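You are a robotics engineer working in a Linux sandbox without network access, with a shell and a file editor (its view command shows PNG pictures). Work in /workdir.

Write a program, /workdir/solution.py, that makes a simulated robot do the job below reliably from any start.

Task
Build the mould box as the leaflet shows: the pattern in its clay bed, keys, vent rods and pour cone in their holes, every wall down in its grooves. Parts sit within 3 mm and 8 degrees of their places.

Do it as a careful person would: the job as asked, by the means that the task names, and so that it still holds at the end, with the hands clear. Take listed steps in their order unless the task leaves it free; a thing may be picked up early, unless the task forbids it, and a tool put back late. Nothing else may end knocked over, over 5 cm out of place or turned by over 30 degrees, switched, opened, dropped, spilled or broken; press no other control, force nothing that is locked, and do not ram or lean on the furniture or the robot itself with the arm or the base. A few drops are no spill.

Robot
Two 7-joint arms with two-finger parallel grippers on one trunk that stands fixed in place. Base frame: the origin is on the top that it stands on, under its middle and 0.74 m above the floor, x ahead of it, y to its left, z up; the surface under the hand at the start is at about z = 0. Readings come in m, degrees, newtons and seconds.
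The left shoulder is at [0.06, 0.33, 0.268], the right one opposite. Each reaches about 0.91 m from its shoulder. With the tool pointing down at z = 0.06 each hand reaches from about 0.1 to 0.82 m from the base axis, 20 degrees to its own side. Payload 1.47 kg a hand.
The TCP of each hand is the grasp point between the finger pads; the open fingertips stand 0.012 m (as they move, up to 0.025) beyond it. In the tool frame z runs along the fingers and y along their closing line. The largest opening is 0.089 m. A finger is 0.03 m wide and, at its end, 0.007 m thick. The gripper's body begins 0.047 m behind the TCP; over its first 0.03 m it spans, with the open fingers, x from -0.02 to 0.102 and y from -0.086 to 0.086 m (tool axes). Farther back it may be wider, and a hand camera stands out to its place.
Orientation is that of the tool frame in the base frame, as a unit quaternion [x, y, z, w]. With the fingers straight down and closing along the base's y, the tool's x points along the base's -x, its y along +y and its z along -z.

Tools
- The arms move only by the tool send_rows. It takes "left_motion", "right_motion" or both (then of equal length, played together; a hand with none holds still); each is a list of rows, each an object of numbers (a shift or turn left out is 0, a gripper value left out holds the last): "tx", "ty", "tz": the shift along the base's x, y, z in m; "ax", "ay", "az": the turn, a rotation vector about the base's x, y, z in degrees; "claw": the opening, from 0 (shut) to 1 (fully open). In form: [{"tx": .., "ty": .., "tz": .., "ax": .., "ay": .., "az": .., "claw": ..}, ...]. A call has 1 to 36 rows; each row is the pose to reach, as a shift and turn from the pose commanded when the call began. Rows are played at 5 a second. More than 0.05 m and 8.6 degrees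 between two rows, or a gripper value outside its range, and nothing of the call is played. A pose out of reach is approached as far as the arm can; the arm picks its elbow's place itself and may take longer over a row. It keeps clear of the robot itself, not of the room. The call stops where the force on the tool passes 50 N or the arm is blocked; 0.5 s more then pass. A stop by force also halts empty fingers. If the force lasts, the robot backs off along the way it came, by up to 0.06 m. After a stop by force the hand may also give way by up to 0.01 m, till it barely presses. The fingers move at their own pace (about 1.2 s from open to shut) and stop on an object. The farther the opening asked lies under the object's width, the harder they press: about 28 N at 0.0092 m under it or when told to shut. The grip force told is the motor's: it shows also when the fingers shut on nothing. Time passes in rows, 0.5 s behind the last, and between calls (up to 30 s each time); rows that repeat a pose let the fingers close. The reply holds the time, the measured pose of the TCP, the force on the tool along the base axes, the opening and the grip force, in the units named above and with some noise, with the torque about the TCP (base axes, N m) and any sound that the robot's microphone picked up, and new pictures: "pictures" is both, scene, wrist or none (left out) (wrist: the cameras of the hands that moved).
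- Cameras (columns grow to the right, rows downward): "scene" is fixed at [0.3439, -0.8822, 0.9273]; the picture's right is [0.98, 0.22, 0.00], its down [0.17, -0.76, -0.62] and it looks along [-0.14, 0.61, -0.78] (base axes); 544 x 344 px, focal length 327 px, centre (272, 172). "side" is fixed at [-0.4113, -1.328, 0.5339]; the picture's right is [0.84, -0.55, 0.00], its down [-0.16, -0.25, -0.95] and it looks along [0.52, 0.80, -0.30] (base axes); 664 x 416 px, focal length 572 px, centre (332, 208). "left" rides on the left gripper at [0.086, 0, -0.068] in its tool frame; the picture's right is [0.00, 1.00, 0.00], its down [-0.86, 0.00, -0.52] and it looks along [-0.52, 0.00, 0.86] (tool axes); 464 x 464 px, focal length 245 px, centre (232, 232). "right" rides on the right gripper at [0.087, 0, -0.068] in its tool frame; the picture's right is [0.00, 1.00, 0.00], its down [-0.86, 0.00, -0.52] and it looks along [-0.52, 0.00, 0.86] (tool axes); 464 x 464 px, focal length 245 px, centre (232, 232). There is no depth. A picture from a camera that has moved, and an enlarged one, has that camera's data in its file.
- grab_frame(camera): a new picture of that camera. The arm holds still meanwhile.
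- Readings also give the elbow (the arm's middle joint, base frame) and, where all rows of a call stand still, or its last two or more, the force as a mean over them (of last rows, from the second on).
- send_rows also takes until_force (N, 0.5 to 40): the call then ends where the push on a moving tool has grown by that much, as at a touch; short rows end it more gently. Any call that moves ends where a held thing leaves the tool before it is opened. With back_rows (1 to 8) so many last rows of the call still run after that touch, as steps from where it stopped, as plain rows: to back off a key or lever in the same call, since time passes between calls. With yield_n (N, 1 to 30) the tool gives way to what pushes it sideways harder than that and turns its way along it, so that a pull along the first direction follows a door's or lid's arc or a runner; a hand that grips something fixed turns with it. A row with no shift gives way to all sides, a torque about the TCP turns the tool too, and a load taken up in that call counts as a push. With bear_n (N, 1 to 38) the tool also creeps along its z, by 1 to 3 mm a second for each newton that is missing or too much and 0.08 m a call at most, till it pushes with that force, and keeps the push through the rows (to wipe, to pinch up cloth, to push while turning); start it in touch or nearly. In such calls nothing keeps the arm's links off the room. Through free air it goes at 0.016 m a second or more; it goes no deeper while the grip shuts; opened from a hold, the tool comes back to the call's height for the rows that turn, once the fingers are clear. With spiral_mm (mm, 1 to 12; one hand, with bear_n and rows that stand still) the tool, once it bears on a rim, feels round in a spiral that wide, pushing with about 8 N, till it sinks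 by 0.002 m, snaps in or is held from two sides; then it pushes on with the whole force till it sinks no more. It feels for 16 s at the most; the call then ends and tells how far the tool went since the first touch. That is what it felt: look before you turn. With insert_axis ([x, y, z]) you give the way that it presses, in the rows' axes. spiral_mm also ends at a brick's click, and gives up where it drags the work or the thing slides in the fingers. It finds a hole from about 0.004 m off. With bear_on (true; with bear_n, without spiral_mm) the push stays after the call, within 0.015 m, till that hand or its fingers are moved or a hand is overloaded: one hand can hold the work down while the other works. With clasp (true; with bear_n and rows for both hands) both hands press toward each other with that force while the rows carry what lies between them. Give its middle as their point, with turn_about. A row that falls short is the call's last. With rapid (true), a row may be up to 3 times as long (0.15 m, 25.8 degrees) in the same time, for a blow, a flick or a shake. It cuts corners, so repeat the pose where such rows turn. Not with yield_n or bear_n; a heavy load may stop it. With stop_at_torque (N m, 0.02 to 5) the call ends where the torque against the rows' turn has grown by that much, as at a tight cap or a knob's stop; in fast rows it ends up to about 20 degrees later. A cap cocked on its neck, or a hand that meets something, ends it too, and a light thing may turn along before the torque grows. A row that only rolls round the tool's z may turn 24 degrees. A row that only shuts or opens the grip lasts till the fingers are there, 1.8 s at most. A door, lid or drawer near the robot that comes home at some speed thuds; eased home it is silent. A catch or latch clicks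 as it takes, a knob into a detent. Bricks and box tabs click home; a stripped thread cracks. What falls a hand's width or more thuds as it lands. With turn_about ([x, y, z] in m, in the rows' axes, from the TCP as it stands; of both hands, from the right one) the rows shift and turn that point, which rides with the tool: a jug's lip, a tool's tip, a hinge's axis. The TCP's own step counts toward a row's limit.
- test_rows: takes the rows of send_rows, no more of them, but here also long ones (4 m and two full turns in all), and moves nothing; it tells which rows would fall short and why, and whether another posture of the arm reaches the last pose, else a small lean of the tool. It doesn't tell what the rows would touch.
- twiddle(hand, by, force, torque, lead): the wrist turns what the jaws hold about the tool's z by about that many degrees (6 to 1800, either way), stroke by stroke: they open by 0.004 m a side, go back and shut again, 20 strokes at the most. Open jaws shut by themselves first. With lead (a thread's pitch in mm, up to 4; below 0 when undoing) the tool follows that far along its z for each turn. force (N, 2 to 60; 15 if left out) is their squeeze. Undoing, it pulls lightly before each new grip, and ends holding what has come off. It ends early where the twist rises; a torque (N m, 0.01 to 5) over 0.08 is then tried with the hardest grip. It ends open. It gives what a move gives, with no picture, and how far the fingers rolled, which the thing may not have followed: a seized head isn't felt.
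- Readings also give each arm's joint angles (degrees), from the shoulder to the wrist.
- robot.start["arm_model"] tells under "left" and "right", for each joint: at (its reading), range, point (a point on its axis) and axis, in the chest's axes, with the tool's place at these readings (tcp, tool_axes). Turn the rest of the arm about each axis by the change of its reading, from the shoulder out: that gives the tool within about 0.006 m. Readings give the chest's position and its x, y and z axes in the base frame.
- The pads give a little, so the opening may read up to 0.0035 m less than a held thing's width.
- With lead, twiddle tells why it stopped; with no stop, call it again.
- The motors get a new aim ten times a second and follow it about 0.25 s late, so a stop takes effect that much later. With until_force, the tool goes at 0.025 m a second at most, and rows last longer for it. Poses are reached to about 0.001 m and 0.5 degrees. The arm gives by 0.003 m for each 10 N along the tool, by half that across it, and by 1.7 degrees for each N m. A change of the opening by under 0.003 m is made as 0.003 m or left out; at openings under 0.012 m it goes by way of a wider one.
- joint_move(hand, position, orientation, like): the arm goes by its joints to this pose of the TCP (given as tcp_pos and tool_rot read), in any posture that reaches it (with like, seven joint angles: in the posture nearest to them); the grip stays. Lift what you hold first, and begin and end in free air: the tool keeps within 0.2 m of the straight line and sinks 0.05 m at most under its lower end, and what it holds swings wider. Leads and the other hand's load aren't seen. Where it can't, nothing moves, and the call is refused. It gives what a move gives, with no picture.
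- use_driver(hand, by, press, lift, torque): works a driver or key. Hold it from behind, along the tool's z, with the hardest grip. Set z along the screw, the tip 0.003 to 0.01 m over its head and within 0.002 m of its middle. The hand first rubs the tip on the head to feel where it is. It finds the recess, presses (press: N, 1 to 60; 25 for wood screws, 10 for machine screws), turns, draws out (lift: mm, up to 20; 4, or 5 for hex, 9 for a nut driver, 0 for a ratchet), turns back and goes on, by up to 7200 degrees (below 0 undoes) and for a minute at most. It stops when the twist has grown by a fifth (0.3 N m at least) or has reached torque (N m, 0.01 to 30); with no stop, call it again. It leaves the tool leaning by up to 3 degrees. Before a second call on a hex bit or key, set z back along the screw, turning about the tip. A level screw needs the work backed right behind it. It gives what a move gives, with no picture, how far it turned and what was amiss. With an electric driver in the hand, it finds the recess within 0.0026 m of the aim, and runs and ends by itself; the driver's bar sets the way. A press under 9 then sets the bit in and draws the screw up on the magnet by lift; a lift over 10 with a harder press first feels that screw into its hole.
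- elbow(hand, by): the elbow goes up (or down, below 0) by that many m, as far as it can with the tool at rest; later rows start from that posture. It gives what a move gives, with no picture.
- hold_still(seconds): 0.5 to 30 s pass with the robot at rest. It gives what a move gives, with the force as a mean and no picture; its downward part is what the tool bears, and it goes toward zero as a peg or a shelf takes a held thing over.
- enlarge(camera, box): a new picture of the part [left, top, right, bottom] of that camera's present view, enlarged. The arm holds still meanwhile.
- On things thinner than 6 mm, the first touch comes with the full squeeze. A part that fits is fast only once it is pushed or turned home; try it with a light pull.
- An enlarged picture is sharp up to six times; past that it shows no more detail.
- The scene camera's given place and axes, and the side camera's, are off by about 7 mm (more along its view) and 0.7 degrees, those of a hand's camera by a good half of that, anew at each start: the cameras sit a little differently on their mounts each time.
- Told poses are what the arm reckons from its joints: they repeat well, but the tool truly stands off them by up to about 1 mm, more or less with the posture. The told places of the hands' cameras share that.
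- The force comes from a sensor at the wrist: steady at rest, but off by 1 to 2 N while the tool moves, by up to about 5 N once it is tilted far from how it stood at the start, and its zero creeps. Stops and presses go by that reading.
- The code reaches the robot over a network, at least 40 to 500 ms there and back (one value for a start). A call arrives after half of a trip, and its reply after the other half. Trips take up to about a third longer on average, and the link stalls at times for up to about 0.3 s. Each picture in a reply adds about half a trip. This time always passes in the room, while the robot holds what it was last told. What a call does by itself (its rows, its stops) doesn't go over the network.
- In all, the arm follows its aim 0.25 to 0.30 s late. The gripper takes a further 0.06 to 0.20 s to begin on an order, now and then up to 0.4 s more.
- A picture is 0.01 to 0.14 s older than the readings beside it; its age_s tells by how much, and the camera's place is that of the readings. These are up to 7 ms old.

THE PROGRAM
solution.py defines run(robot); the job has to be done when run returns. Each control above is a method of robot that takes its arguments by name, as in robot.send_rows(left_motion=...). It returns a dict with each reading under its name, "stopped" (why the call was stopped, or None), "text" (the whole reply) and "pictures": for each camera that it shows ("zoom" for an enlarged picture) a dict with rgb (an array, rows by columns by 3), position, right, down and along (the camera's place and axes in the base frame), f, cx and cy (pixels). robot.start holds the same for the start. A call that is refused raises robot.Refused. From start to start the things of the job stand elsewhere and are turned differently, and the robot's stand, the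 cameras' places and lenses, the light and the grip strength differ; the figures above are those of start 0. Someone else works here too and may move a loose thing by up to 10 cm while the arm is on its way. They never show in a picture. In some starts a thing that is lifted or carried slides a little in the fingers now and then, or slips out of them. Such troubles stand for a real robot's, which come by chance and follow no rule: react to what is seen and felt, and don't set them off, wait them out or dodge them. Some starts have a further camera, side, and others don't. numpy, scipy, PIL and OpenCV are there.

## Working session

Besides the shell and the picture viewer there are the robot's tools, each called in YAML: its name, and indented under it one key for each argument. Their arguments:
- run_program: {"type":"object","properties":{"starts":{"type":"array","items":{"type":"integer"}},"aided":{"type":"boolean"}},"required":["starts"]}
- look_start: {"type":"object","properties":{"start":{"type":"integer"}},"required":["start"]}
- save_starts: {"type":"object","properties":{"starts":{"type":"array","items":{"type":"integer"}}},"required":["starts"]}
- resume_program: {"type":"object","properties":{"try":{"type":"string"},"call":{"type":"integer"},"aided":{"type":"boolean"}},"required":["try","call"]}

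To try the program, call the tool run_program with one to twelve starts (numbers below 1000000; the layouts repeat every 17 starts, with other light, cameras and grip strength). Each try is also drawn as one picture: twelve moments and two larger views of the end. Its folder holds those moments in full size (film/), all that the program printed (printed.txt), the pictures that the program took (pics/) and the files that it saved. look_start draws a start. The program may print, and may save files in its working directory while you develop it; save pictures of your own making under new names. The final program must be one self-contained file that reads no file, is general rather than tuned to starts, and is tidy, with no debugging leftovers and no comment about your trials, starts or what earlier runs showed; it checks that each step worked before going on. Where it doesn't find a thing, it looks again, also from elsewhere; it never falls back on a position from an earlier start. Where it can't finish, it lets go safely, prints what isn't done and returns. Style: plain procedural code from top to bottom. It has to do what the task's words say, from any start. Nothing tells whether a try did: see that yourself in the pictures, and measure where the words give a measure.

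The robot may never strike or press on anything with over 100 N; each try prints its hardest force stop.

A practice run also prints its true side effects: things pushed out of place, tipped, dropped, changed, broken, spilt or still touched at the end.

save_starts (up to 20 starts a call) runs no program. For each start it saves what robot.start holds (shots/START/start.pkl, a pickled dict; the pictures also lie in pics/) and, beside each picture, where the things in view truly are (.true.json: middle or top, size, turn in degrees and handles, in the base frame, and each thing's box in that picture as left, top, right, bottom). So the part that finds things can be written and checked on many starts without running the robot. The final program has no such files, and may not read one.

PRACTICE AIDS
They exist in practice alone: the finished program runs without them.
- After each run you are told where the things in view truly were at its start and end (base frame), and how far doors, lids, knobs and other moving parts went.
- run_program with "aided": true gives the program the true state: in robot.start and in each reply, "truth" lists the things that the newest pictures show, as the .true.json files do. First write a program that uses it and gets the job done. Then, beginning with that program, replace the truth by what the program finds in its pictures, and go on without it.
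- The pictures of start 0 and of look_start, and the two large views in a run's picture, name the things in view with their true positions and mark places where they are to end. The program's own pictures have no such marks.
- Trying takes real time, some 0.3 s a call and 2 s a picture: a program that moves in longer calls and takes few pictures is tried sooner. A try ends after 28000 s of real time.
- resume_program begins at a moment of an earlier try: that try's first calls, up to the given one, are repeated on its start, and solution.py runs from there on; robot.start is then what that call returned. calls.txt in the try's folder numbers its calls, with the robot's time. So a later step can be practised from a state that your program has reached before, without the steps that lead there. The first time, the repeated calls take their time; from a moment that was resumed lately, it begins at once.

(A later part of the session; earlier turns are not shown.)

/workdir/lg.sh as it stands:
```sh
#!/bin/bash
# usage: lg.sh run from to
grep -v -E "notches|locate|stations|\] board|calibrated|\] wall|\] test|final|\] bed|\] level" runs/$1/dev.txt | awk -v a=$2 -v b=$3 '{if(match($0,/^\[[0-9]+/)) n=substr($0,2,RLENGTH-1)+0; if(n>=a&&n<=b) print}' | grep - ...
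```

```bash
cd /workdir && echo ==59; ./lg.sh 019_start59 140 260 | grep -v -E "held|check|gripped"; grep "\] test" runs/019_start59/dev.txt | sed -n 1,8p | cut -c1-210; echo ==53; ./lg.sh 019_start53 480 760 | head -24; grep -A12 "^\[5[0-9][0-9].*board" runs/019_start53/dev.txt | grep -E "notch|proud" | head -8; echo ==65; ./lg.sh 019_start65 330 800 | grep -v survey
```

```text
==59
[142 t283] survey 16 filled 0
   odd pattern [0.497,0.047,0.02] axis [-0.02,-1,-0.02] true-est [-0.9,-0.8,0.4] tilt 91
[154 t323] study pattern ['pattern [0.497,0.047,0.02] axis [-0.02,-1,-0.02] true-est [-0.9,-0.7,0.4] tilt 91']
[155 t323] plan pattern left cost 8.5 [0.53,-33.98,0.04,-56.9,0] -> [0.37,4.62,0.04,-4.62,0] RELAY w 39+12
[167 t358] down {'pattern',0.0001}
[181 t380] study pattern ['pattern [0.421,0.359,0.02] axis [1,-0,-0.02] true-est [-0.2,-0.3,0.4] tilt 91']
[186 t380] plan pattern left cost 16.7 [0.35,4.76,0.04,-4.8,-1.4] -> [0.37,4.76,0.04,0,-1.4] RELAY w 40+12
[198 t410] down {'pattern',-0.0}
[212 t432] study pattern ['pattern [0.434,0.363,0.02] axis [1,0.09,-0.02] true-est [-0.4,0.1,0.4] tilt 91']
[217 t432] plan pattern left cost 16.7 [0.37,5.02,0.04,0.11,-1.4] -> [0.37,4.76,0.04,0,-1.4] RELAY w 40+12
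[229 t461] down {'pattern',0.0}
[243 t483] study pattern ['pattern [0.434,0.365,0.02] axis [1,0.08,-0.02] true-est [-0.4,-0.7,0.4] tilt 91']
[248 t483] plan pattern left cost 16.7 [0.37,5.32,0.04,-0.69,-1.4] -> [0.37,4.76,0.04,0,-1.4] RELAY w 40+12
[260 t513] down {'pattern',-0.0004}
[143 t283] test {'hand': 'left', 'end': [0.5058, -38.2802, 0.2, -104.6697, 0.0], 'rows': 29, 'why': '(row 25: joint 7 at its end (1 is at the shoulder); short by 0.001 m a'}
[144 t283] test {'hand': 'left', 'end': [0.5357, -28.9264, 0.2, -114.0236, 0.0], 'rows': 29, 'why': '(row 25: joint 7 at its end (1 is at the shoulder); short by 0.002 m a'}
[145 t283] test {'hand': 'left', 'end': [0.5058, -38.2802, 0.28, -104.6697, 0.0], 'rows': 28, 'why': '(row 25: joint 7 at its end (1 is at the shoulder); short by 0.001 m a'}
[146 t283] test {'hand': 'left', 'end': [0.5357, -28.9264, 0.28, -114.0236, 0.0], 'rows': 28, 'why': '(row 25: joint 7 at its end (1 is at the shoulder); short by 0.002 m a'}
[182 t380] test {'hand': 'left', 'end': [0.375, -41.2419, 0.0565, -37.9239, -0.0], 'rows': 36, 'why': "(row 30: the arm would meet the robot's body; short by 0.017 m and 96."}
[184 t380] test {'hand': 'left', 'end': [0.375, -41.2419, 0.061, -37.9239, -0.0], 'rows': 36, 'why': "(row 30: the arm would meet the robot's body; short by 0.017 m and 96."}
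[213 t432] test {'hand': 'left', 'end': [0.375, -41.2419, 0.0565, -37.9239, -0.0], 'rows': 36, 'why': "(row 30: the arm would meet the robot's body; short by 0.015 m and 96."}
[215 t432] test {'hand': 'left', 'end': [0.375, -41.2419, 0.061, -37.9239, -0.0], 'rows': 36, 'why': "(row 30: the arm would meet the robot's body; short by 0.015 m and 96."}
==53
[480 t860] inspect post [0.3,0.1,-0.8] [-0,0.2,0] q 0.97 true-est [0.1,0.3,0.4] tilt 0
[486 t866] plan post left cost 16.3 [0.27,-83.28,0.09,-50.52,35] -> [0.53,-82.17,0.1,-101.1,35]  w 26+12
[488 t874] check [0.4,-0.2,0] [0,0,0.1] q 0.81 true-est [0.5,-0.1,0] tilt 0
[492 t882] plan post right cost 13.8 [0.38,85.16,0.09,51.1,35] -> [0.27,72.66,0.1,104.08,35]  w 26+12
[494 t890] check [0.4,0.2,0] [0,0,0.2] q 0.86 true-est [0.1,-0.3,0] tilt 0
[498 t897] gripped 0.026 28.3 [0.5,-0.5,0.2] [0.2,-0.1,-0.1]
[502 t903] held [-0.7,-0,-2.2] [0.2,-0.3,0] q 0.80 true-est [-0.7,-0.3,1.8] tilt 1
[504 t908] put post short -2.5 [0.2,-0.1,-2.5] [0.3,0.1,0.1] [0.6,0.2,0.9] 
[507 t912] inspect post [-0.1,0.1,0.8] [-0,-0.2,-0] q 0.94 true-est [0,-0.6,-1.2] tilt 0
[509 t919] plan post left cost 6.6 [0.37,-13.08,0.08,-70.54,20] -> [0.53,-82.93,0.09,-10.37,20]  w 26+12
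[511 t924] check [0.3,-0.4,0] [0,0,-1.3] q 0.89 true-est [0.1,-0.4,0] tilt 0
[515 t931] gripped 0.026 27.6 [-0.1,0.7,-0.1] [0.1,-0.1,0.1]
[519 t938] held [-0.4,0.1,-2] [0.1,-0.1,-0] q 0.72 true-est [-0.2,-1.3,1.6] tilt 0
[521 t943] put post short -2.1 [-0,-0.1,-2.1] [0.1,-0,-0.1] [0.2,-0.4,2.2] 
[524 t947] inspect post [-0.2,-0.1,-1.3] [0,-0.2,0] q 0.87 true-est [0.1,-0.8,0.9] tilt 0
[533 t961] inspect rod [-0.2,-0.1,0.1] [0,-0,-0] q 0.62 true-est [0.5,0.4,-0.1] tilt 0
[533 t961] proud {'post'}
[533 t961] inspect short wall [-0,-0,41] [0,-0,0] q 0.50 true-est [110.2,263.9,-59] tilt 0
[533 t961] proud {'short wall'}
[533 t961] trouble {'check: a post does not sit right'}
[598 t1060] survey 4 filled 12
[608 t1081] inspect key [-0,0,-0] [-0,-0,-0] q 0.38 true-est [0.2,0,0.5] tilt 0
[608 t1081] inspect rod [0.2,0.3,0.4] [-0,0,0] q 0.68 true-est [0.1,0.8,-0.4] tilt 0
[608 t1081] inspect short wall [0,-0,41.3] [0.1,-0,0] q 0.49 true-est [110.3,264.7,-59.3] tilt 0
[507 t912] notches {'values': [1.16, 2.66, 0.06, 0.03]}
[511 t924] notches {'values': [1.86, 0.98, 0.07, 0.05]}
[524 t947] notches {'values': [1.94, 1.72, 0.06, 0.07]}
[533 t961] notches {'values': [0.94, 1.44, 0.07, 0.04]}
[533 t961] notches {'values': [0.22, 0.12, 0.09, 0.15]}
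[533 t961] proud {'kind': 'post'}
[533 t961] notches {'values': [1.8, 2.16, 0.12, 0.1]}
[533 t961] notches {'values': [2.17, 1.45, 0.13, 0.06]}
==65
[331 t484] gripped 0.0061 27.2 [-0.1,-0.1,-0.3] [0.4,-0,0.1]
   !! 334 None ['heard: thud'] [0.292,-0.0705,0.2193]
   DROPPED rod 12 20 [ 0.292 -0.07   0.219]
[334 t490] trouble {'rod: dropped (dev)'}
   odd rod [0.364,-0.112,0.003] axis [-0.18,0.98,0] true-est [0.1,-0.2,0] tilt 90
[412 t600] study rod ['rod [0.364,-0.112,0.003] axis [-0.2,0.98,0] true-est [0.3,0.2,0] tilt 90']
[414 t606] plan rod left cost 13.2 [0.52,-54.67,0.03,-23.62,35] -> [0.34,-49.87,0.09,77.93,-55]  w 6+12
[417 t615] check [-0.9,0.3,0] [0,-0,-0.2] q 0.82 true-est [1.2,-0.1,0] tilt 90
[421 t620] gripped 0.005 26.0 [-1.1,-0.1,0.7] [0.2,0,-0.1]
   !! 422 stopped in row 3 (left hand): the held thing left the tool [] [0.3586,-0.0925,0.0497]
[422 t621] trouble {'rod: the left arm was stopped in row 3 (left hand): the held thing left the tool'}
   odd rod [0.366,-0.112,0.003] axis [-0.19,0.98,-0] true-est [-0.4,0.7,0] tilt 90
[500 t734] study rod ['rod [0.366,-0.111,0.002] axis [-0.22,0.98,0.01] true-est [-0.4,0.2,0.8] tilt 90']
[501 t734] plan rod right cost 12.8 [0.37,31.94,0.03,70.65,45.82] -> [0.44,59.81,0.09,-76.73,-45]  w 6+12
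[503 t742] check [-0,-0.2,-0] [-0,0,0.2] q 0.68 true-est [-0.2,0.4,0.8] tilt 90
[507 t746] gripped 0.0058 27.1 [-0.8,-0.4,-0.2] [0,0,-0]
[511 t753] held [-0.1,0.1,0.1] [0,0,-0] q 0.92 true-est [1,0,-0] tilt 1
[513 t757] put rod short 0.0 [-0,0.7,0] [0.2,-0.1,0.3] [-0.1,1.1,0.2] 
[516 t760] inspect rod [-0.2,-0.1,-1] [0,-0,0] q 1.00 true-est [0.6,-0,1] tilt 0
[517 t760] plan rod right cost 5.3 [0.2,14.84,0.07,0.16,0] -> [0.42,67.73,0.1,-39.75,0]  w 6+12
[519 t764] check [0.9,-1.8,0] [0,0,0] q 0.79 true-est [-0.1,0.8,-0] tilt 0
[523 t769] gripped 0.0061 27.1 [0,-0.1,0.2] [-0,0.1,0.1]
[527 t774] held [-0,0,-1] [0,-0,0] q 0.72 true-est [0,0.8,-0.3] tilt 0
[529 t778] put rod short 0.1 [0.5,0.4,0.1] [-0.1,-0.2,-0.3] [-0.1,0.3,0.7] 
[532 t781] inspect rod [0.2,-0.1,-0.6] [-0,-0.1,0] q 0.95 true-est [0.4,0.1,0.6] tilt 1
[533 t781] plan cone right cost 0.4 [0.45,14.21,0.06,0.79,0] -> [0.29,54.13,0.1,3.96,-0]  w 28+12
[535 t785] check [-0,-1.3,0] [0,0,0] q 0.94 true-est [0,0.2,0] tilt 0
[539 t791] gripped 0.0288 27.8 [-0.1,-0.2,0.2] [-0.1,-0,0.2]
   !! 541 stopped in row 11 (right hand): the held thing left the tool ['heard: thud'] [0.2984,-0.0988,0.22]
[541 t794] trouble {'cone: the right arm was stopped in row 11 (right hand): the held thing left the tool'}
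   odd cone [0.35,-0.117,0.011] axis [0.21,0.96,0.17] true-est [0.3,-0.3,0.2] tilt 79
[619 t895] study cone ['cone [0.35,-0.117,0.011] axis [0.21,0.96,0.17] true-est [-0.1,-0.4,0.2] tilt 79']
[620 t895] plan cone right cost 3.2 [0.36,36.3,0.02,-33.64,-0] -> [0.5,36.17,0.02,8.83,-0] RELAY w 60+12
[622 t901] check [-0.1,-0.2,-0] [-0,0,-0.6] q 0.71 true-est [-0.4,-0.2,0.2] tilt 79
[626 t907] gripped 0.0601 27.0 [-0.2,-0.1,0.6] [0.1,0.1,0.1]
   !! 628 stopped in row 11 (right hand): the held thing left the tool ['heard: thud'] [0.4478,-0.0462,0.2198]
[628 t911] trouble {'cone: the right arm was stopped in row 11 (right hand): the held thing left the tool'}
   odd cone [0.494,0.098,0.011] axis [-0.99,0.02,0.17] true-est [0.2,-0,0.2] tilt 79
[705 t1007] study cone ['cone [0.494,0.098,0.011] axis [-0.99,0.03,0.17] true-est [0.2,0.1,0.2] tilt 79']
[708 t1007] plan cone left cost 6.1 [0.49,-28.5,0.02,101.94,0] -> [0.54,-42.59,0.02,-2.41,0] RELAY w 60+12
[710 t1012] check [0.4,0.5,0] [-0,-0,0.3] q 0.45 true-est [-0.1,-0.3,0.2] tilt 79
[713 t1016] trouble {'cone: the fingers met something beside the cone'}
   odd cone [0.494,0.098,0.011] axis [-0.99,0.03,0.17] true-est [0,-0.2,0.2] tilt 79
[790 t1117] study cone ['cone [0.494,0.098,0.011] axis [-0.99,0.02,0.17] true-est [0.2,-0.1,0.2] tilt 79']
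[792 t1124] plan cone right cost 5.9 [0.61,44.62,0.02,29.03,0] -> [0.49,36.07,0.02,8.93,-0] RELAY w 60+12
[794 t1132] trouble {'cone: the right arm fell short'}
```

```bash
cd /workdir && echo ==63; ./lg.sh 019_start63 330 600 | grep -v survey; echo; ./lg.sh 019_start63 780 1001 | grep -E "plan|odd"; echo ==68; ./lg.sh 019_start68 330 440 | grep -E "odd|study|trouble"; ./lg.sh 019_start68 690 740; echo ==61; ./lg.sh 019_start61 190 290 | grep -B4 missed
```

```text
==63
[331 t530] held [-0.3,-0.2,0.2] [-0,0.1,-0] q 0.92 true-est [0.7,-0.7,0.8] tilt 1
[333 t534] put key short -0.3 [0.4,0.1,0.3] [-0,0,-0.1] [0.7,-0.1,0.3] 
[336 t538] inspect key [-0.5,0,-0.9] [-0,-0,-0] q 1.00 true-est [1.2,-0.5,1.4] tilt 0
[337 t538] plan key right cost 2.9 [0.27,-53.92,0.04,-6.08,-0] -> [0.31,59.53,0.08,-40.54,0]  w 15+12
[339 t543] check [0.8,1.5,0] [0,0,0] q 0.98 true-est [-1.3,-0.8,0.5] tilt 0
[343 t549] gripped 0.0147 27.7 [-0.1,-0.4,-0.2] [0,-0.2,-0.1]
[347 t556] held [-0.3,-0.2,-0.1] [-0,0.1,0] q 0.87 true-est [-0.3,-0.1,1] tilt 1
[349 t560] put key short -0.2 [0.6,0.1,-0.2] [-0.2,0.1,-0.2] [0.9,0,0.6] 
[352 t563] inspect key [0.1,0.1,-0.2] [-0,0,-0] q 0.68 true-est [-0.1,0.7,0.7] tilt 0
[353 t563] plan key right cost 5.0 [0.31,-42.77,0.04,-47.23,-0] -> [0.25,71.25,0.08,-52.08,0]  w 15+12
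[355 t569] check [-0.2,1.1,0] [0,0,0] q 1.00 true-est [-0.5,-0.7,0.5] tilt 0
[359 t575] gripped 0.0147 27.5 [0,-0.5,-0.4] [-0.1,-0.1,0.2]
[363 t581] held [-0.2,-0.1,-0.7] [0,0.1,0] q 0.92 true-est [0.1,-0.5,1] tilt 0
[365 t586] put key short -0.7 [0.4,0.6,-0.7] [0.1,0.1,-0.2] [0.5,0.5,0.9] 
[368 t589] inspect key [0,0,-0.3] [0,0,-0] q 0.80 true-est [0.2,1.1,0.8] tilt 0
[369 t589] plan rod right cost 3.9 [0.28,-5.84,0.07,5.84,0] -> [0.31,66.96,0.1,-77.65,0]  w 6+12
[371 t594] check [-2.3,0.7,0] [0,0,0] q 0.80 true-est [0.8,-0.5,-0] tilt 0
[375 t601] gripped 0.006 26.7 [0.2,-0.4,-0.4] [0.1,-0,0.2]
   !! 378 None ['heard: thud'] [0.3389,-0.2785,0.22]
   DROPPED rod 5 14 [ 0.339 -0.278  0.22 ]
[378 t606] trouble {'rod: dropped (dev)'}
   odd rod [0.3,-0.25,0.003] axis [-0.82,0.57,0] true-est [-1,0.2,-0] tilt 90
[456 t730] study rod ['rod [0.299,-0.249,0.003] axis [-0.82,0.58,0] true-est [0.4,-0.8,-0] tilt 90']
[457 t730] plan rod right cost 22.3 [0.25,18.7,0.03,-53.97,-0] -> [0.38,19.86,0.03,0,-0] RELAY w 6+12
[459 t736] check [-0.3,-0.9,0] [-0,0,-0.5] q 0.60 true-est [0.6,-0,-0] tilt 90
[463 t742] gripped 0.006 27.6 [0,0.1,0.2] [0,0.1,-0]
[467 t748] held [-0.5,0.4,-0.4] [0,-0.1,0] q 0.52 true-est [0.2,0.6,0.5] tilt 90
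[469 t753] down {'rod',-0.0008}
[483 t770] study rod ['rod [0.421,-0.199,0.003] axis [-0.95,-0.32,0] true-est [0.3,-1.1,0] tilt 90']
[484 t770] plan rod right cost 12.1 [0.36,20.06,0.03,-1.54,35] -> [0.33,62.7,0.09,-58.38,-55]  w 6+12
[486 t778] check [-1.5,0.4,0] [0,-0,3.9] q 0.73 true-est [1.1,0.5,0] tilt 90
[490 t783] gripped 0.0 21.8 [-2.1,-0.1,2.2] [0,-0.2,-0.1]
[491 t786] trouble {'rod: the fingers missed the rod'}
[556 t877] inspect key [-0.9,0.2,-2] [-0,-0,-0] q 0.94 true-est [-0.4,0.2,2.5] tilt 0
   odd rod [0.419,-0.2,0.003] axis [-0.92,-0.39,0] true-est [2.2,1.3,-0] tilt 90
[569 t912] study rod ['rod [0.421,-0.199,0.003] axis [-0.93,-0.36,0] true-est [0.4,-0.2,0] tilt 90']
[572 t912] plan rod right cost 5.4 [0.38,19.99,0.02,-88.87,0] -> [0.38,41.76,0.02,18.24,0] RELAY w 60+12
[574 t919] check [0.5,-0.3,0] [-0,-0,2] q 0.74 true-est [-0.5,1.1,0] tilt 90
[578 t924] gripped 0.06 27.4 [-0.4,-0.2,0.2] [-0.1,-0.1,-0.1]
   !! 580 stopped in row 16 (right hand): the held thing left the tool ['heard: thud'] [0.376,-0.1214,0.2195]
[580 t929] trouble {'rod: the right arm was stopped in row 16 (right hand): the held thing left the tool'}

[804 t1191] plan cone right cost 15.7 [0.11,-52.75,0.06,-7.25,-45] -> [0.23,40.81,0.1,-21.48,-45]  w 28+12
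[820 t1217] plan post right cost 0.4 [0.47,39.95,0.08,-33.46,0] -> [0.26,32.32,0.09,76.95,-0]  w 26+12
   odd rod [0.386,-0.134,0.003] axis [-0.04,1,0] true-est [-0.7,-0.2,0] tilt 90
   odd post [0.323,-0.086,0.013] axis [-0.9,0.44,0] true-est [-0.2,0.9,0.1] tilt 90
[912 t1358] plan post right cost 19.5 [0.36,42.96,0.03,-68.94,-0] -> [0.4,46.01,0.03,-98.89,0] RELAY w 26+12
[943 t1396] plan post right cost 19.0 [0.4,45.85,0.03,-98.97,-0] -> [0.4,46.01,0.03,-98.89,0] RELAY w 26+12
[974 t1431] plan post right cost 19.0 [0.4,45.96,0.03,-99.19,-0] -> [0.4,46.01,0.03,-98.89,0] RELAY w 26+12
==68
[331 t518] study cone ['cone [0.277,-0.383,0.025] axis [0.3,0.87,-0.4] true-est [-1.1,0,-0.4] tilt 114']
[331 t518] trouble {'cone: there is no way to grip the cone'}
   odd cone [0.277,-0.383,0.026] axis [0.32,0.89,-0.33] true-est [-0.6,-0.3,-0.6] tilt 114
[410 t640] study cone ['cone [0.277,-0.383,0.026] axis [0.3,0.86,-0.4] true-est [-1.1,-0.1,-0.6] tilt 114']
[410 t640] trouble {'cone: there is no way to grip the cone'}
[691 t1059] gripped 0.026 27.9 [-0.3,-0.7,-0.4] [-0.1,-0,0]
[695 t1064] held [-0,-0,0.8] [0.3,-0.3,0] q 0.83 true-est [-0.2,0.6,-0] tilt 0
[697 t1069] put post short 0.3 [-0.2,0.2,0.3] [-0.2,0,0.1] [-0.2,-0.2,0.8] 
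[700 t1072] inspect post [0.3,-0.1,-0.3] [0,0.1,-0] q 0.68 true-est [-1,-0.4,-0.1] tilt 0
[701 t1072] plan post right cost 1.3 [0.6,56.06,0.08,60.51,-0] -> [0.29,51.15,0.09,-91.9,0]  w 26+12
[703 t1076] check [0.5,0.1,0] [0,0,1.1] q 0.92 true-est [-0.8,-0.4,-0] tilt 0
[704 t1076] plan post right cost 0.9 [0.6,56.03,0.08,-28.36,-0] -> [0.29,51.15,0.09,-1.9,0]  w 26+12
[706 t1080] check [-1.3,-0.5,0] [0,0,-0.1] q 0.92 true-est [0.4,0.1,-0] tilt 0
[710 t1086] gripped 0.026 27.9 [-0.7,-0,0] [-0.2,-0.1,-0.1]
[714 t1091] held [0.4,0.3,1] [0.1,-0.4,0] q 0.82 true-est [-0.1,0.7,-0.5] tilt 0
[716 t1095] put post short 0.3 [-0.1,0.6,0.3] [0.1,0,-0.1] [-0.1,-0.7,0.3] 
[719 t1098] inspect post [0.2,0,-1] [-0,-0.1,-0] q 0.91 true-est [-0,0.4,0.6] tilt 0
[720 t1098] plan post right cost 5.7 [0.67,62.46,0.08,51.53,0] -> [0.17,52.52,0.09,-2.93,0]  w 26+12
[722 t1102] check [0.2,0.3,0] [0,0,-0.9] q 0.93 true-est [-0.3,0.1,0] tilt 0
[723 t1102] plan post right cost 6.0 [0.67,62.46,0.08,50.63,0] -> [0.17,52.52,0.09,-92.93,0]  w 26+12
[725 t1103] check [-0.1,0.1,0] [0,0,0.2] q 0.94 true-est [-0.2,-0.1,-0] tilt 0
[729 t1110] gripped 0.026 27.6 [-0.3,0.1,0.4] [0.1,0.1,0.3]
[733 t1117] held [-0.3,0.1,1.3] [-0.1,-0.3,0] q 0.74 true-est [0.2,-1,-0.2] tilt 0
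[735 t1119] trouble {'post: the right arm fell short'}
==61
[258 t450] inspect key [0.2,-0.2,-1] [0,0,0] q 0.76 true-est [-0.5,0.4,1.5] tilt 0
[259 t450] plan key right cost 1.7 [0.39,-27.95,0.04,-2.05,-0] -> [0.27,15.11,0.08,-13.1,0]  w 15+12
[261 t454] check [0,-0.4,0] [0,0,0] q 1.00 true-est [0.2,0.1,0.5] tilt 0
[265 t460] gripped 0.0 22.6 [0.6,0.2,-0.4] [-0.1,0,0.1]
[266 t462] trouble {'key: the fingers missed the key'}
```

```bash
cd /workdir && wc -l src/*.py && cat src/a_head.py src/b_model.py src/c_motion.py
```

```text
   81 src/a_head.py
   86 src/b_model.py
  169 src/c_motion.py
   96 src/d_vision.py
  237 src/e_fit.py
  279 src/f_find.py
  345 src/g_plan.py
  588 src/h_job.py
   78 src/x_dev.py
 1959 total
"""Builds the mould box: pattern, keys, vent rods, pour cone, corner posts, short walls, long walls."""
import collections
import contextlib
import functools
import itertools

import cv2
import numpy as np
from scipy import ndimage
from scipy.spatial import ConvexHull, KDTree
from scipy.spatial.transform import Rotation

MM = 0.001
HANDS = ("left", "right")
SIDE = {"left": 1, "right": -1}
SHOULDER = {"left": np.array([0.06, 0.33, 0.268]), "right": np.array([0.06, -0.33, 0.268])}
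FULL_OPENING = 0.0888
UP = np.array([0.0, 0.0, 1.0])


# ---------------------------------------------------------------- poses (4 x 4 matrices, degrees)

def unit(v):
    return v / np.linalg.norm(v, axis=-1, keepdims=True)


def wrap(angle):
    return (angle + 180.0) % 360.0 - 180.0


def heading(v):
    return np.degrees(np.arctan2(v[1], v[0]))


def pose_of(position=(0, 0, 0), turn=(0, 0, 0)):
    pose = np.eye(4)
    pose[:3, :3] = Rotation.from_rotvec(turn, degrees=True).as_matrix()
    pose[:3, 3] = position
    return pose


def turn_of(matrix):
    return Rotation.from_matrix(matrix[:3, :3]).as_rotvec(degrees=True)


def inverse(pose):
    back = np.eye(4)
    back[:3, :3] = pose[:3, :3].T
    back[:3, 3] = -pose[:3, 3] @ pose[:3, :3]
    return back


def apply(pose, points):
    return np.asarray(points) @ pose[:3, :3].T + pose[:3, 3]


def shifted(pose, by):
    moved = pose.copy()
    moved[:3, 3] += by
    return moved


def gap_between(first, second):
    """How far two poses lie apart, and by how many degrees they are turned."""
    cosine = (np.trace(first[:3, :3].T @ second[:3, :3]) - 1) / 2
    return np.linalg.norm(second[:3, 3] - first[:3, 3]), np.degrees(np.arccos(np.clip(cosine, -1, 1)))


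def is_near(first, second, shift, turn):
    return all(np.less_equal(gap_between(first, second), (shift, turn)))


def blend(first, second, part):
    pose = pose_of(turn=turn_of(second @ inverse(first)) * part) @ first
    pose[:3, 3] = first[:3, 3] + (second[:3, 3] - first[:3, 3]) * part
    return pose


def tool_pose(position, yaw, tilt=0.0):
    """Fingers down with the camera's side toward yaw; a tilt above 0 lifts the camera's side."""
    return pose_of(position, (0, 0, yaw)) @ pose_of(turn=(0, -tilt, 0)) @ pose_of(turn=(180, 0, 0))


# ---------------------------------------------------------------- shapes (lists of convex pieces, given in mm)

def box(x, y, z):
    return np.array(list(itertools.product(x, y, z))) * MM


def lathe(*profile):
    angles = np.radians(np.arange(0, 360, 15))
    return np.array([(r * np.cos(a), r * np.sin(a), z) for r, z in profile for a in angles]) * MM


# A part's frame has its origin in the middle of its foot and z along its height; bulk is how high up its colour
# is thickest. rests are the heights of that point (mm) and the slopes of z from the vertical in which it stays put.
# A post has its grooves on its +x and +y faces.
PARTS = {
    "pattern": dict(colour="pale", length=0.118, bulk=0.045, width=0.040, rests=[(28, 90), (19.9, 91.4), (45, 0)],
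                    shape=[lathe((21, 0), (19.5, 63), (10, 85)), lathe((10, 85), (9.7, 118))]),
    "key": dict(colour="red", length=0.029, bulk=0.018, width=0.0148, rests=[(18, 0), (7.4, 90), (11, 180)],
                shape=[lathe((2.8, 0), (4, 2), (4, 12)),
                       lathe((7.4, 12), (7.4, 21), (6.9, 24), (5.3, 26.8), (2.9, 28.5), (0.1, 29))]),
    "rod": dict(colour="brass", length=0.060, bulk=0.030, width=0.006, rests=[(36, 0), (3, 90)],
                shape=[lathe((2, 0), (3, 1.5), (3, 58.5), (2, 60))]),
    "cone": dict(colour="blue", length=0.058, bulk=0.040, width=0.0285, rests=[(40, 0), (12.7, 80.2), (18, 180)],
                 shape=[lathe((3.6, 0), (5, 2), (5, 12)), lathe((8, 12), (8, 24)),
                        lathe((8, 24), (14.25, 48), (14.25, 58))]),
    "post": dict(colour="orange", length=0.088, bulk=0.044, width=0.0258, rests=[(44, 0), (12.9, 90)],
                 shape=[box((-12.9, 12.9), (-12.9, 12.9), (0, 88))]),
    "short wall": dict(colour="white", length=0.072, bulk=0.036, width=0.006, rests=[(42, 0)],
                       shape=[box((-55.5, 55.5), (-3, 3), (0, 72))]),
    "long wall": dict(colour="white", length=0.072, bulk=0.036, width=0.006, rests=[(42, 0)],
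                      shape=[box((-93.5, 93.5), (-3, 3), (0, 72))]),
}
ROUND = ("pattern", "key", "rod", "cone")
WALLS = ("short wall", "long wall")
HEADED = ("pattern", "key", "cone")

# The board's frame lies on the table under its middle, with x toward the pour cone's hole.
CLAY_TOP = 0.052
BOARD_SHAPE = [box((-128, 128), (-90, 90), (0, 24)), box((-95.6, 95.6), (-47.3, 47.3), (24, 52)),
               box((-85.2, 85.2), (-57.7, 57.7), (24, 52))]
CLAY_OUTLINE = [(95.6, 47.3), (85.2, 47.3), (85.2, 57.7), (-85.2, 57.7), (-85.2, 47.3), (-95.6, 47.3)]
BED_OUTLINE = [(-60.35, 21.35), (2.8, 19.9), (24.8, 10.55), (58.35, 9.85)]
HOLE_RADIUS = {"key": 4.2, "rod": 3.2, "cone": 5.2}

# The places of the parts in the leaflet's order: kind, foot (mm), turn (degrees), depth it goes in (mm).
PLACES = [
    ("pattern", (-60, 0, 51.6), (0, 90, 0), 21.4),
    ("key", (40, 36, 40), (0, 0, 0), 12), ("key", (40, -36, 40), (0, 0, 0), 12),
    ("key", (-40, 40, 40), (0, 0, 0), 12), ("key", (-40, -40, 40), (0, 0, 0), 12),
    ("rod", (-75, 18, 38), (0, 0, 0), 14), ("rod", (-75, -18, 38), (0, 0, 0), 14),
    ("cone", (74, 0, 40), (0, 0, 0), 12),
    ("post", (100, 62, 10.4), (0, 0, 180), 13.6), ("post", (-100, 62, 10.4), (0, 0, -90), 13.6),
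    ("post", (-100, -62, 10.4), (0, 0, 0), 13.6), ("post", (100, -62, 10.4), (0, 0, 90), 13.6),
    ("short wall", (100, 0, 24), (0, 0, 90), 74.4), ("short wall", (-100, 0, 24), (0, 0, 90), 74.4),
    ("long wall", (0, 62, 24), (0, 0, 0), 74.4), ("long wall", (0, -62, 24), (0, 0, 0), 74.4),
]


# Edges of an open finger as its hand's camera sees them, in the tool's frame (mm).
FINGERTIP_EDGES = [((15, 51.8, 3.5), (15, 51.8, 9.5)), ((15, 51.1, 10.5), (15, 47.8, 10.5)),
                   ((13, 44.6, 11), (-13, 44.6, 11)), ((-15, 44.6, 9), (-15, 44.6, -14))]
# The room that a held part may take, in the tool's frame.
LOAD_BOX = box((-95, 95), (-22, 22), (0, 100))


def fingertip(opening):
    """How far the fingertips stand beyond the TCP."""
    return np.sqrt(0.055 ** 2 - (opening / 2 - 0.009) ** 2) - 0.030


def finger_boxes(opening):
    gap, tip = opening / 2 / MM, fingertip(opening) / MM
    boxes = [box((-16, 16), (-gap - 42, gap + 42), (-80, tip - 48))]
    for side in (1, -1):
        boxes.append(box((-16, 16), (side * gap, side * (gap + 7)), (tip - 48, tip)))
        boxes.append(box((-9, 9), (side * gap, side * (gap + 13.5)), (tip - 48, tip - 8)))
    return boxes


def hand_boxes(opening):
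    return finger_boxes(opening) + [
        box((-24, 24), (-62, 62), (-100, -47)), box((-64, 44), (-62, 62), (-160, -90)),
        box((66, 104), (-18, 18), (-90, -47)), box((0, 104), (-14, 14), (-145, -85)),
        box((-55, 55), (-55, 55), (-300, -160))]


# ---------------------------------------------------------------- moving the arms

class Trouble(Exception):
    """A step did not work."""


def note(job, reply):
    job["now"].update({name: value for name, value in reply.items() if name.startswith(HANDS)})
    return reply


def measured(job, hand):
    pose = pose_of(job["now"][hand + "_tcp_pos"])
    pose[:3, :3] = Rotation.from_quat(job["now"][hand + "_tool_rot"]).as_matrix()
    return pose


def opening_of(job, hand):
    return job["now"][hand + "_gripper_width"]


def rows_for(start, poses, opening=None):
    claw = {} if opening is None else {"claw": float(np.clip(opening / FULL_OPENING, 0, 1))}
    steps = [np.r_[pose[:3, 3] - start[:3, 3], turn_of(pose @ inverse(start))].tolist() for pose in poses]
    return [dict(zip(("tx", "ty", "tz", "ax", "ay", "az"), step), **claw) for step in steps]


def straight(start, goal, step=0.04):
    shift, turn = gap_between(start, goal)
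    count = int(max(shift / step, turn / 7.5)) + 1
    return [blend(start, goal, part) for part in np.arange(1, count + 1) / count]


def send(job, hand, poses, opening=None, **options):
    """Moves the tool through these poses in one call; returns why it stopped, or None.

    Rows count from the pose last commanded. That is kept as the hand's aim, and held close to the readings.
    """
    rows = rows_for(job["aim"][hand], poses, opening)
    stopped = note(job, job["robot"].send_rows(**{hand + "_motion": rows}, **options))["stopped"]
    arrived = not stopped and "bear_n" not in options and is_near(measured(job, hand), poses[-1], 0.002, 1.5)
    job["aim"][hand] = blend(poses[-1], measured(job, hand), 0.2 if arrived else 1.0)
    return stopped


def follow(job, hand, poses, opening=None):
    """Moves the tool through these poses in free air and checks that it got there."""
    for part in np.array_split(np.arange(len(poses)), len(poses) // 30 + 1):
        stopped = send(job, hand, straight(job["aim"][hand], poses[part[0]]) + [poses[i] for i in part[1:]], opening)
        if stopped:
            raise Trouble(f"the {hand} arm was {stopped}")
        if not is_near(measured(job, hand), poses[part[-1]], 0.006, 3):
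            job["failed"].append((hand, poses[-1]))
            raise Trouble(f"the {hand} arm fell short")


def move(job, hand, goal, opening=None, step=0.04):
    follow(job, hand, straight(job["aim"][hand], goal, step), opening)


def rise(job, hand, by, step=0.04):
    move(job, hand, shifted(job["aim"][hand], UP * by), step=step)


def feel(job, hand, goal, force, step=0.003):
    """Moves slowly toward goal till the tool meets that force; returns whether it did."""
    start = job["aim"][hand]
    stopped = send(job, hand, straight(start, goal, max(step, gap_between(start, goal)[0] / 34)), until_force=force)
    if not stopped and not is_near(measured(job, hand), goal, 0.004, 3):
        job["failed"].append((hand, goal))
        raise Trouble(f"the {hand} arm fell short")
    return bool(stopped)


def height_over(job, hand, pose):
    return measured(job, hand)[2, 3] - pose[2, 3]


def set_opening(job, hand, opening):
    send(job, hand, [job["aim"][hand]] * 3, opening)


def around_base(hand, pose):
    """A pose as seen from the arm's base: radius, bearing, height, the hand's turn from the bearing, its tilt."""
    offset = pose[:3, 3] - SHOULDER[hand]
    yaw = heading(pose[:3, 1]) + 90.0
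    lean = pose[0, 2] * np.cos(np.radians(yaw)) + pose[1, 2] * np.sin(np.radians(yaw))
    return np.array([np.hypot(*offset[:2]), heading(offset), pose[2, 3], wrap(yaw - heading(offset)),
                     np.degrees(np.arctan2(lean, -pose[2, 2]))])


def from_base(hand, radius, bearing, height, turn, tilt):
    position = apply(pose_of((*SHOULDER[hand][:2], height), (0, 0, bearing)), [radius, 0, 0])
    return tool_pose(position, bearing + turn, tilt)


def sweep(hand, first, last):
    """Poses from one place round the arm's base to another; the wrist never winds past its seam."""
    change = last - first
    length = np.linalg.norm([change[0], change[2], np.radians(change[1]) * max(first[0], last[0])])
    count = int(max(length / 0.045, np.hypot(change[1] + change[3], change[4]) / 8)) + 1
    return [from_base(hand, *(first + change * part)) for part in np.arange(1, count + 1) / count]


def clearance(points, pose, boxes, enough=0.012):
    """The distance from the boxes of a hand in this pose to the nearest point, up to enough."""
    local = apply(inverse(pose), points)
    corners = np.vstack(boxes)
    local = local[((local > corners.min(0) - enough) & (local < corners.max(0) + enough)).all(1)]
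    gaps = [np.maximum(np.maximum(piece.min(0) - local, local - piece.max(0)), 0) for piece in boxes]
    return min(np.sqrt((gap ** 2).sum(1).min(initial=enough ** 2)) for gap in gaps)


def route(job, hand, start, goal, wrist=None):
    """Poses up from start, across over everything and down to goal. wrist is the last joint's angle at start."""
    ends = [around_base(hand, start), around_base(hand, goal)]
    if wrist is not None:
        ends[0][3] = SIDE[hand] * wrist + wrap(ends[0][3] - SIDE[hand] * wrist)
    if is_near(shifted(start, UP * (goal - start)[2, 3]), goal, 0.02, 15) and abs(ends[1][3] - ends[0][3]) < 90:
        return straight(start, goal)
    tall, boxes = job["fixtures"][job["fixtures"][:, 2] > 0.1], hand_boxes(0.05) + [LOAD_BOX]
    for height in (0.22, 0.26, 0.30, 0.34, 0.38):
        tops = [np.r_[max(end[0], 0.2), end[1], max(end[2], height), end[3:]] for end in ends]
        if all(clearance(tall, pose, boxes) > 0.004 for pose in sweep(hand, *tops)[:-1]):
            break
    stops = [ends[0], tops[0], tops[1], ends[1]]
    poses = [pose for first, last in zip(stops, stops[1:]) if np.abs(last - first).max() > 0.002
             for pose in sweep(hand, first, last)]
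    return poses[:-1] + [goal]


def route_from_here(job, hand, goal):
    return route(job, hand, job["aim"][hand], goal, job["now"][hand + "_joint angles"][6])


def in_reach(job, hand, poses, opening=None):
    """Asks the robot whether the arm can follow these poses from where it is."""
    chosen = [poses[i] for i in np.unique(np.linspace(0, len(poses) - 1, 36).round().astype(int))]
    try:
        reply = job["robot"].test_rows(**{hand + "_motion": rows_for(job["aim"][hand], chosen, opening)})
    except job["robot"].Refused:
        DEV('test refused', n=len(poses))  #dev
        return False
    if "fall short" in reply["text"]: DEV('test', hand=hand, end=around_base(hand, poses[-1]), rows=len(chosen), why=reply["text"][reply["text"].find('('):][:70].replace('\n', ' '))  #dev
    return "fall short" not in reply["text"]


def station(hand, bearing, radius=0.37, height=0.38, turn=-90, tilt=15):
    """A high pose from which a hand looks at the table; bearing and turn count toward the arm's own side."""
    return from_base(hand, radius, bearing * SIDE[hand], height, turn * SIDE[hand], tilt)


def park(job, hand):
    rest = station(hand, 70, 0.33, 0.36, tilt=0)
    if not is_near(measured(job, hand), rest, 0.02, 180):
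        follow(job, hand, route_from_here(job, hand, rest))


def other(hand):
    return HANDS[1 - HANDS.index(hand)]


def travel(job, hand, goal, opening=None):
    """Takes the hand to goal over the top of everything, with the other arm out of the way."""
    park(job, other(hand))
    follow(job, hand, route_from_here(job, hand, goal), opening)
    job["working"] = hand
```

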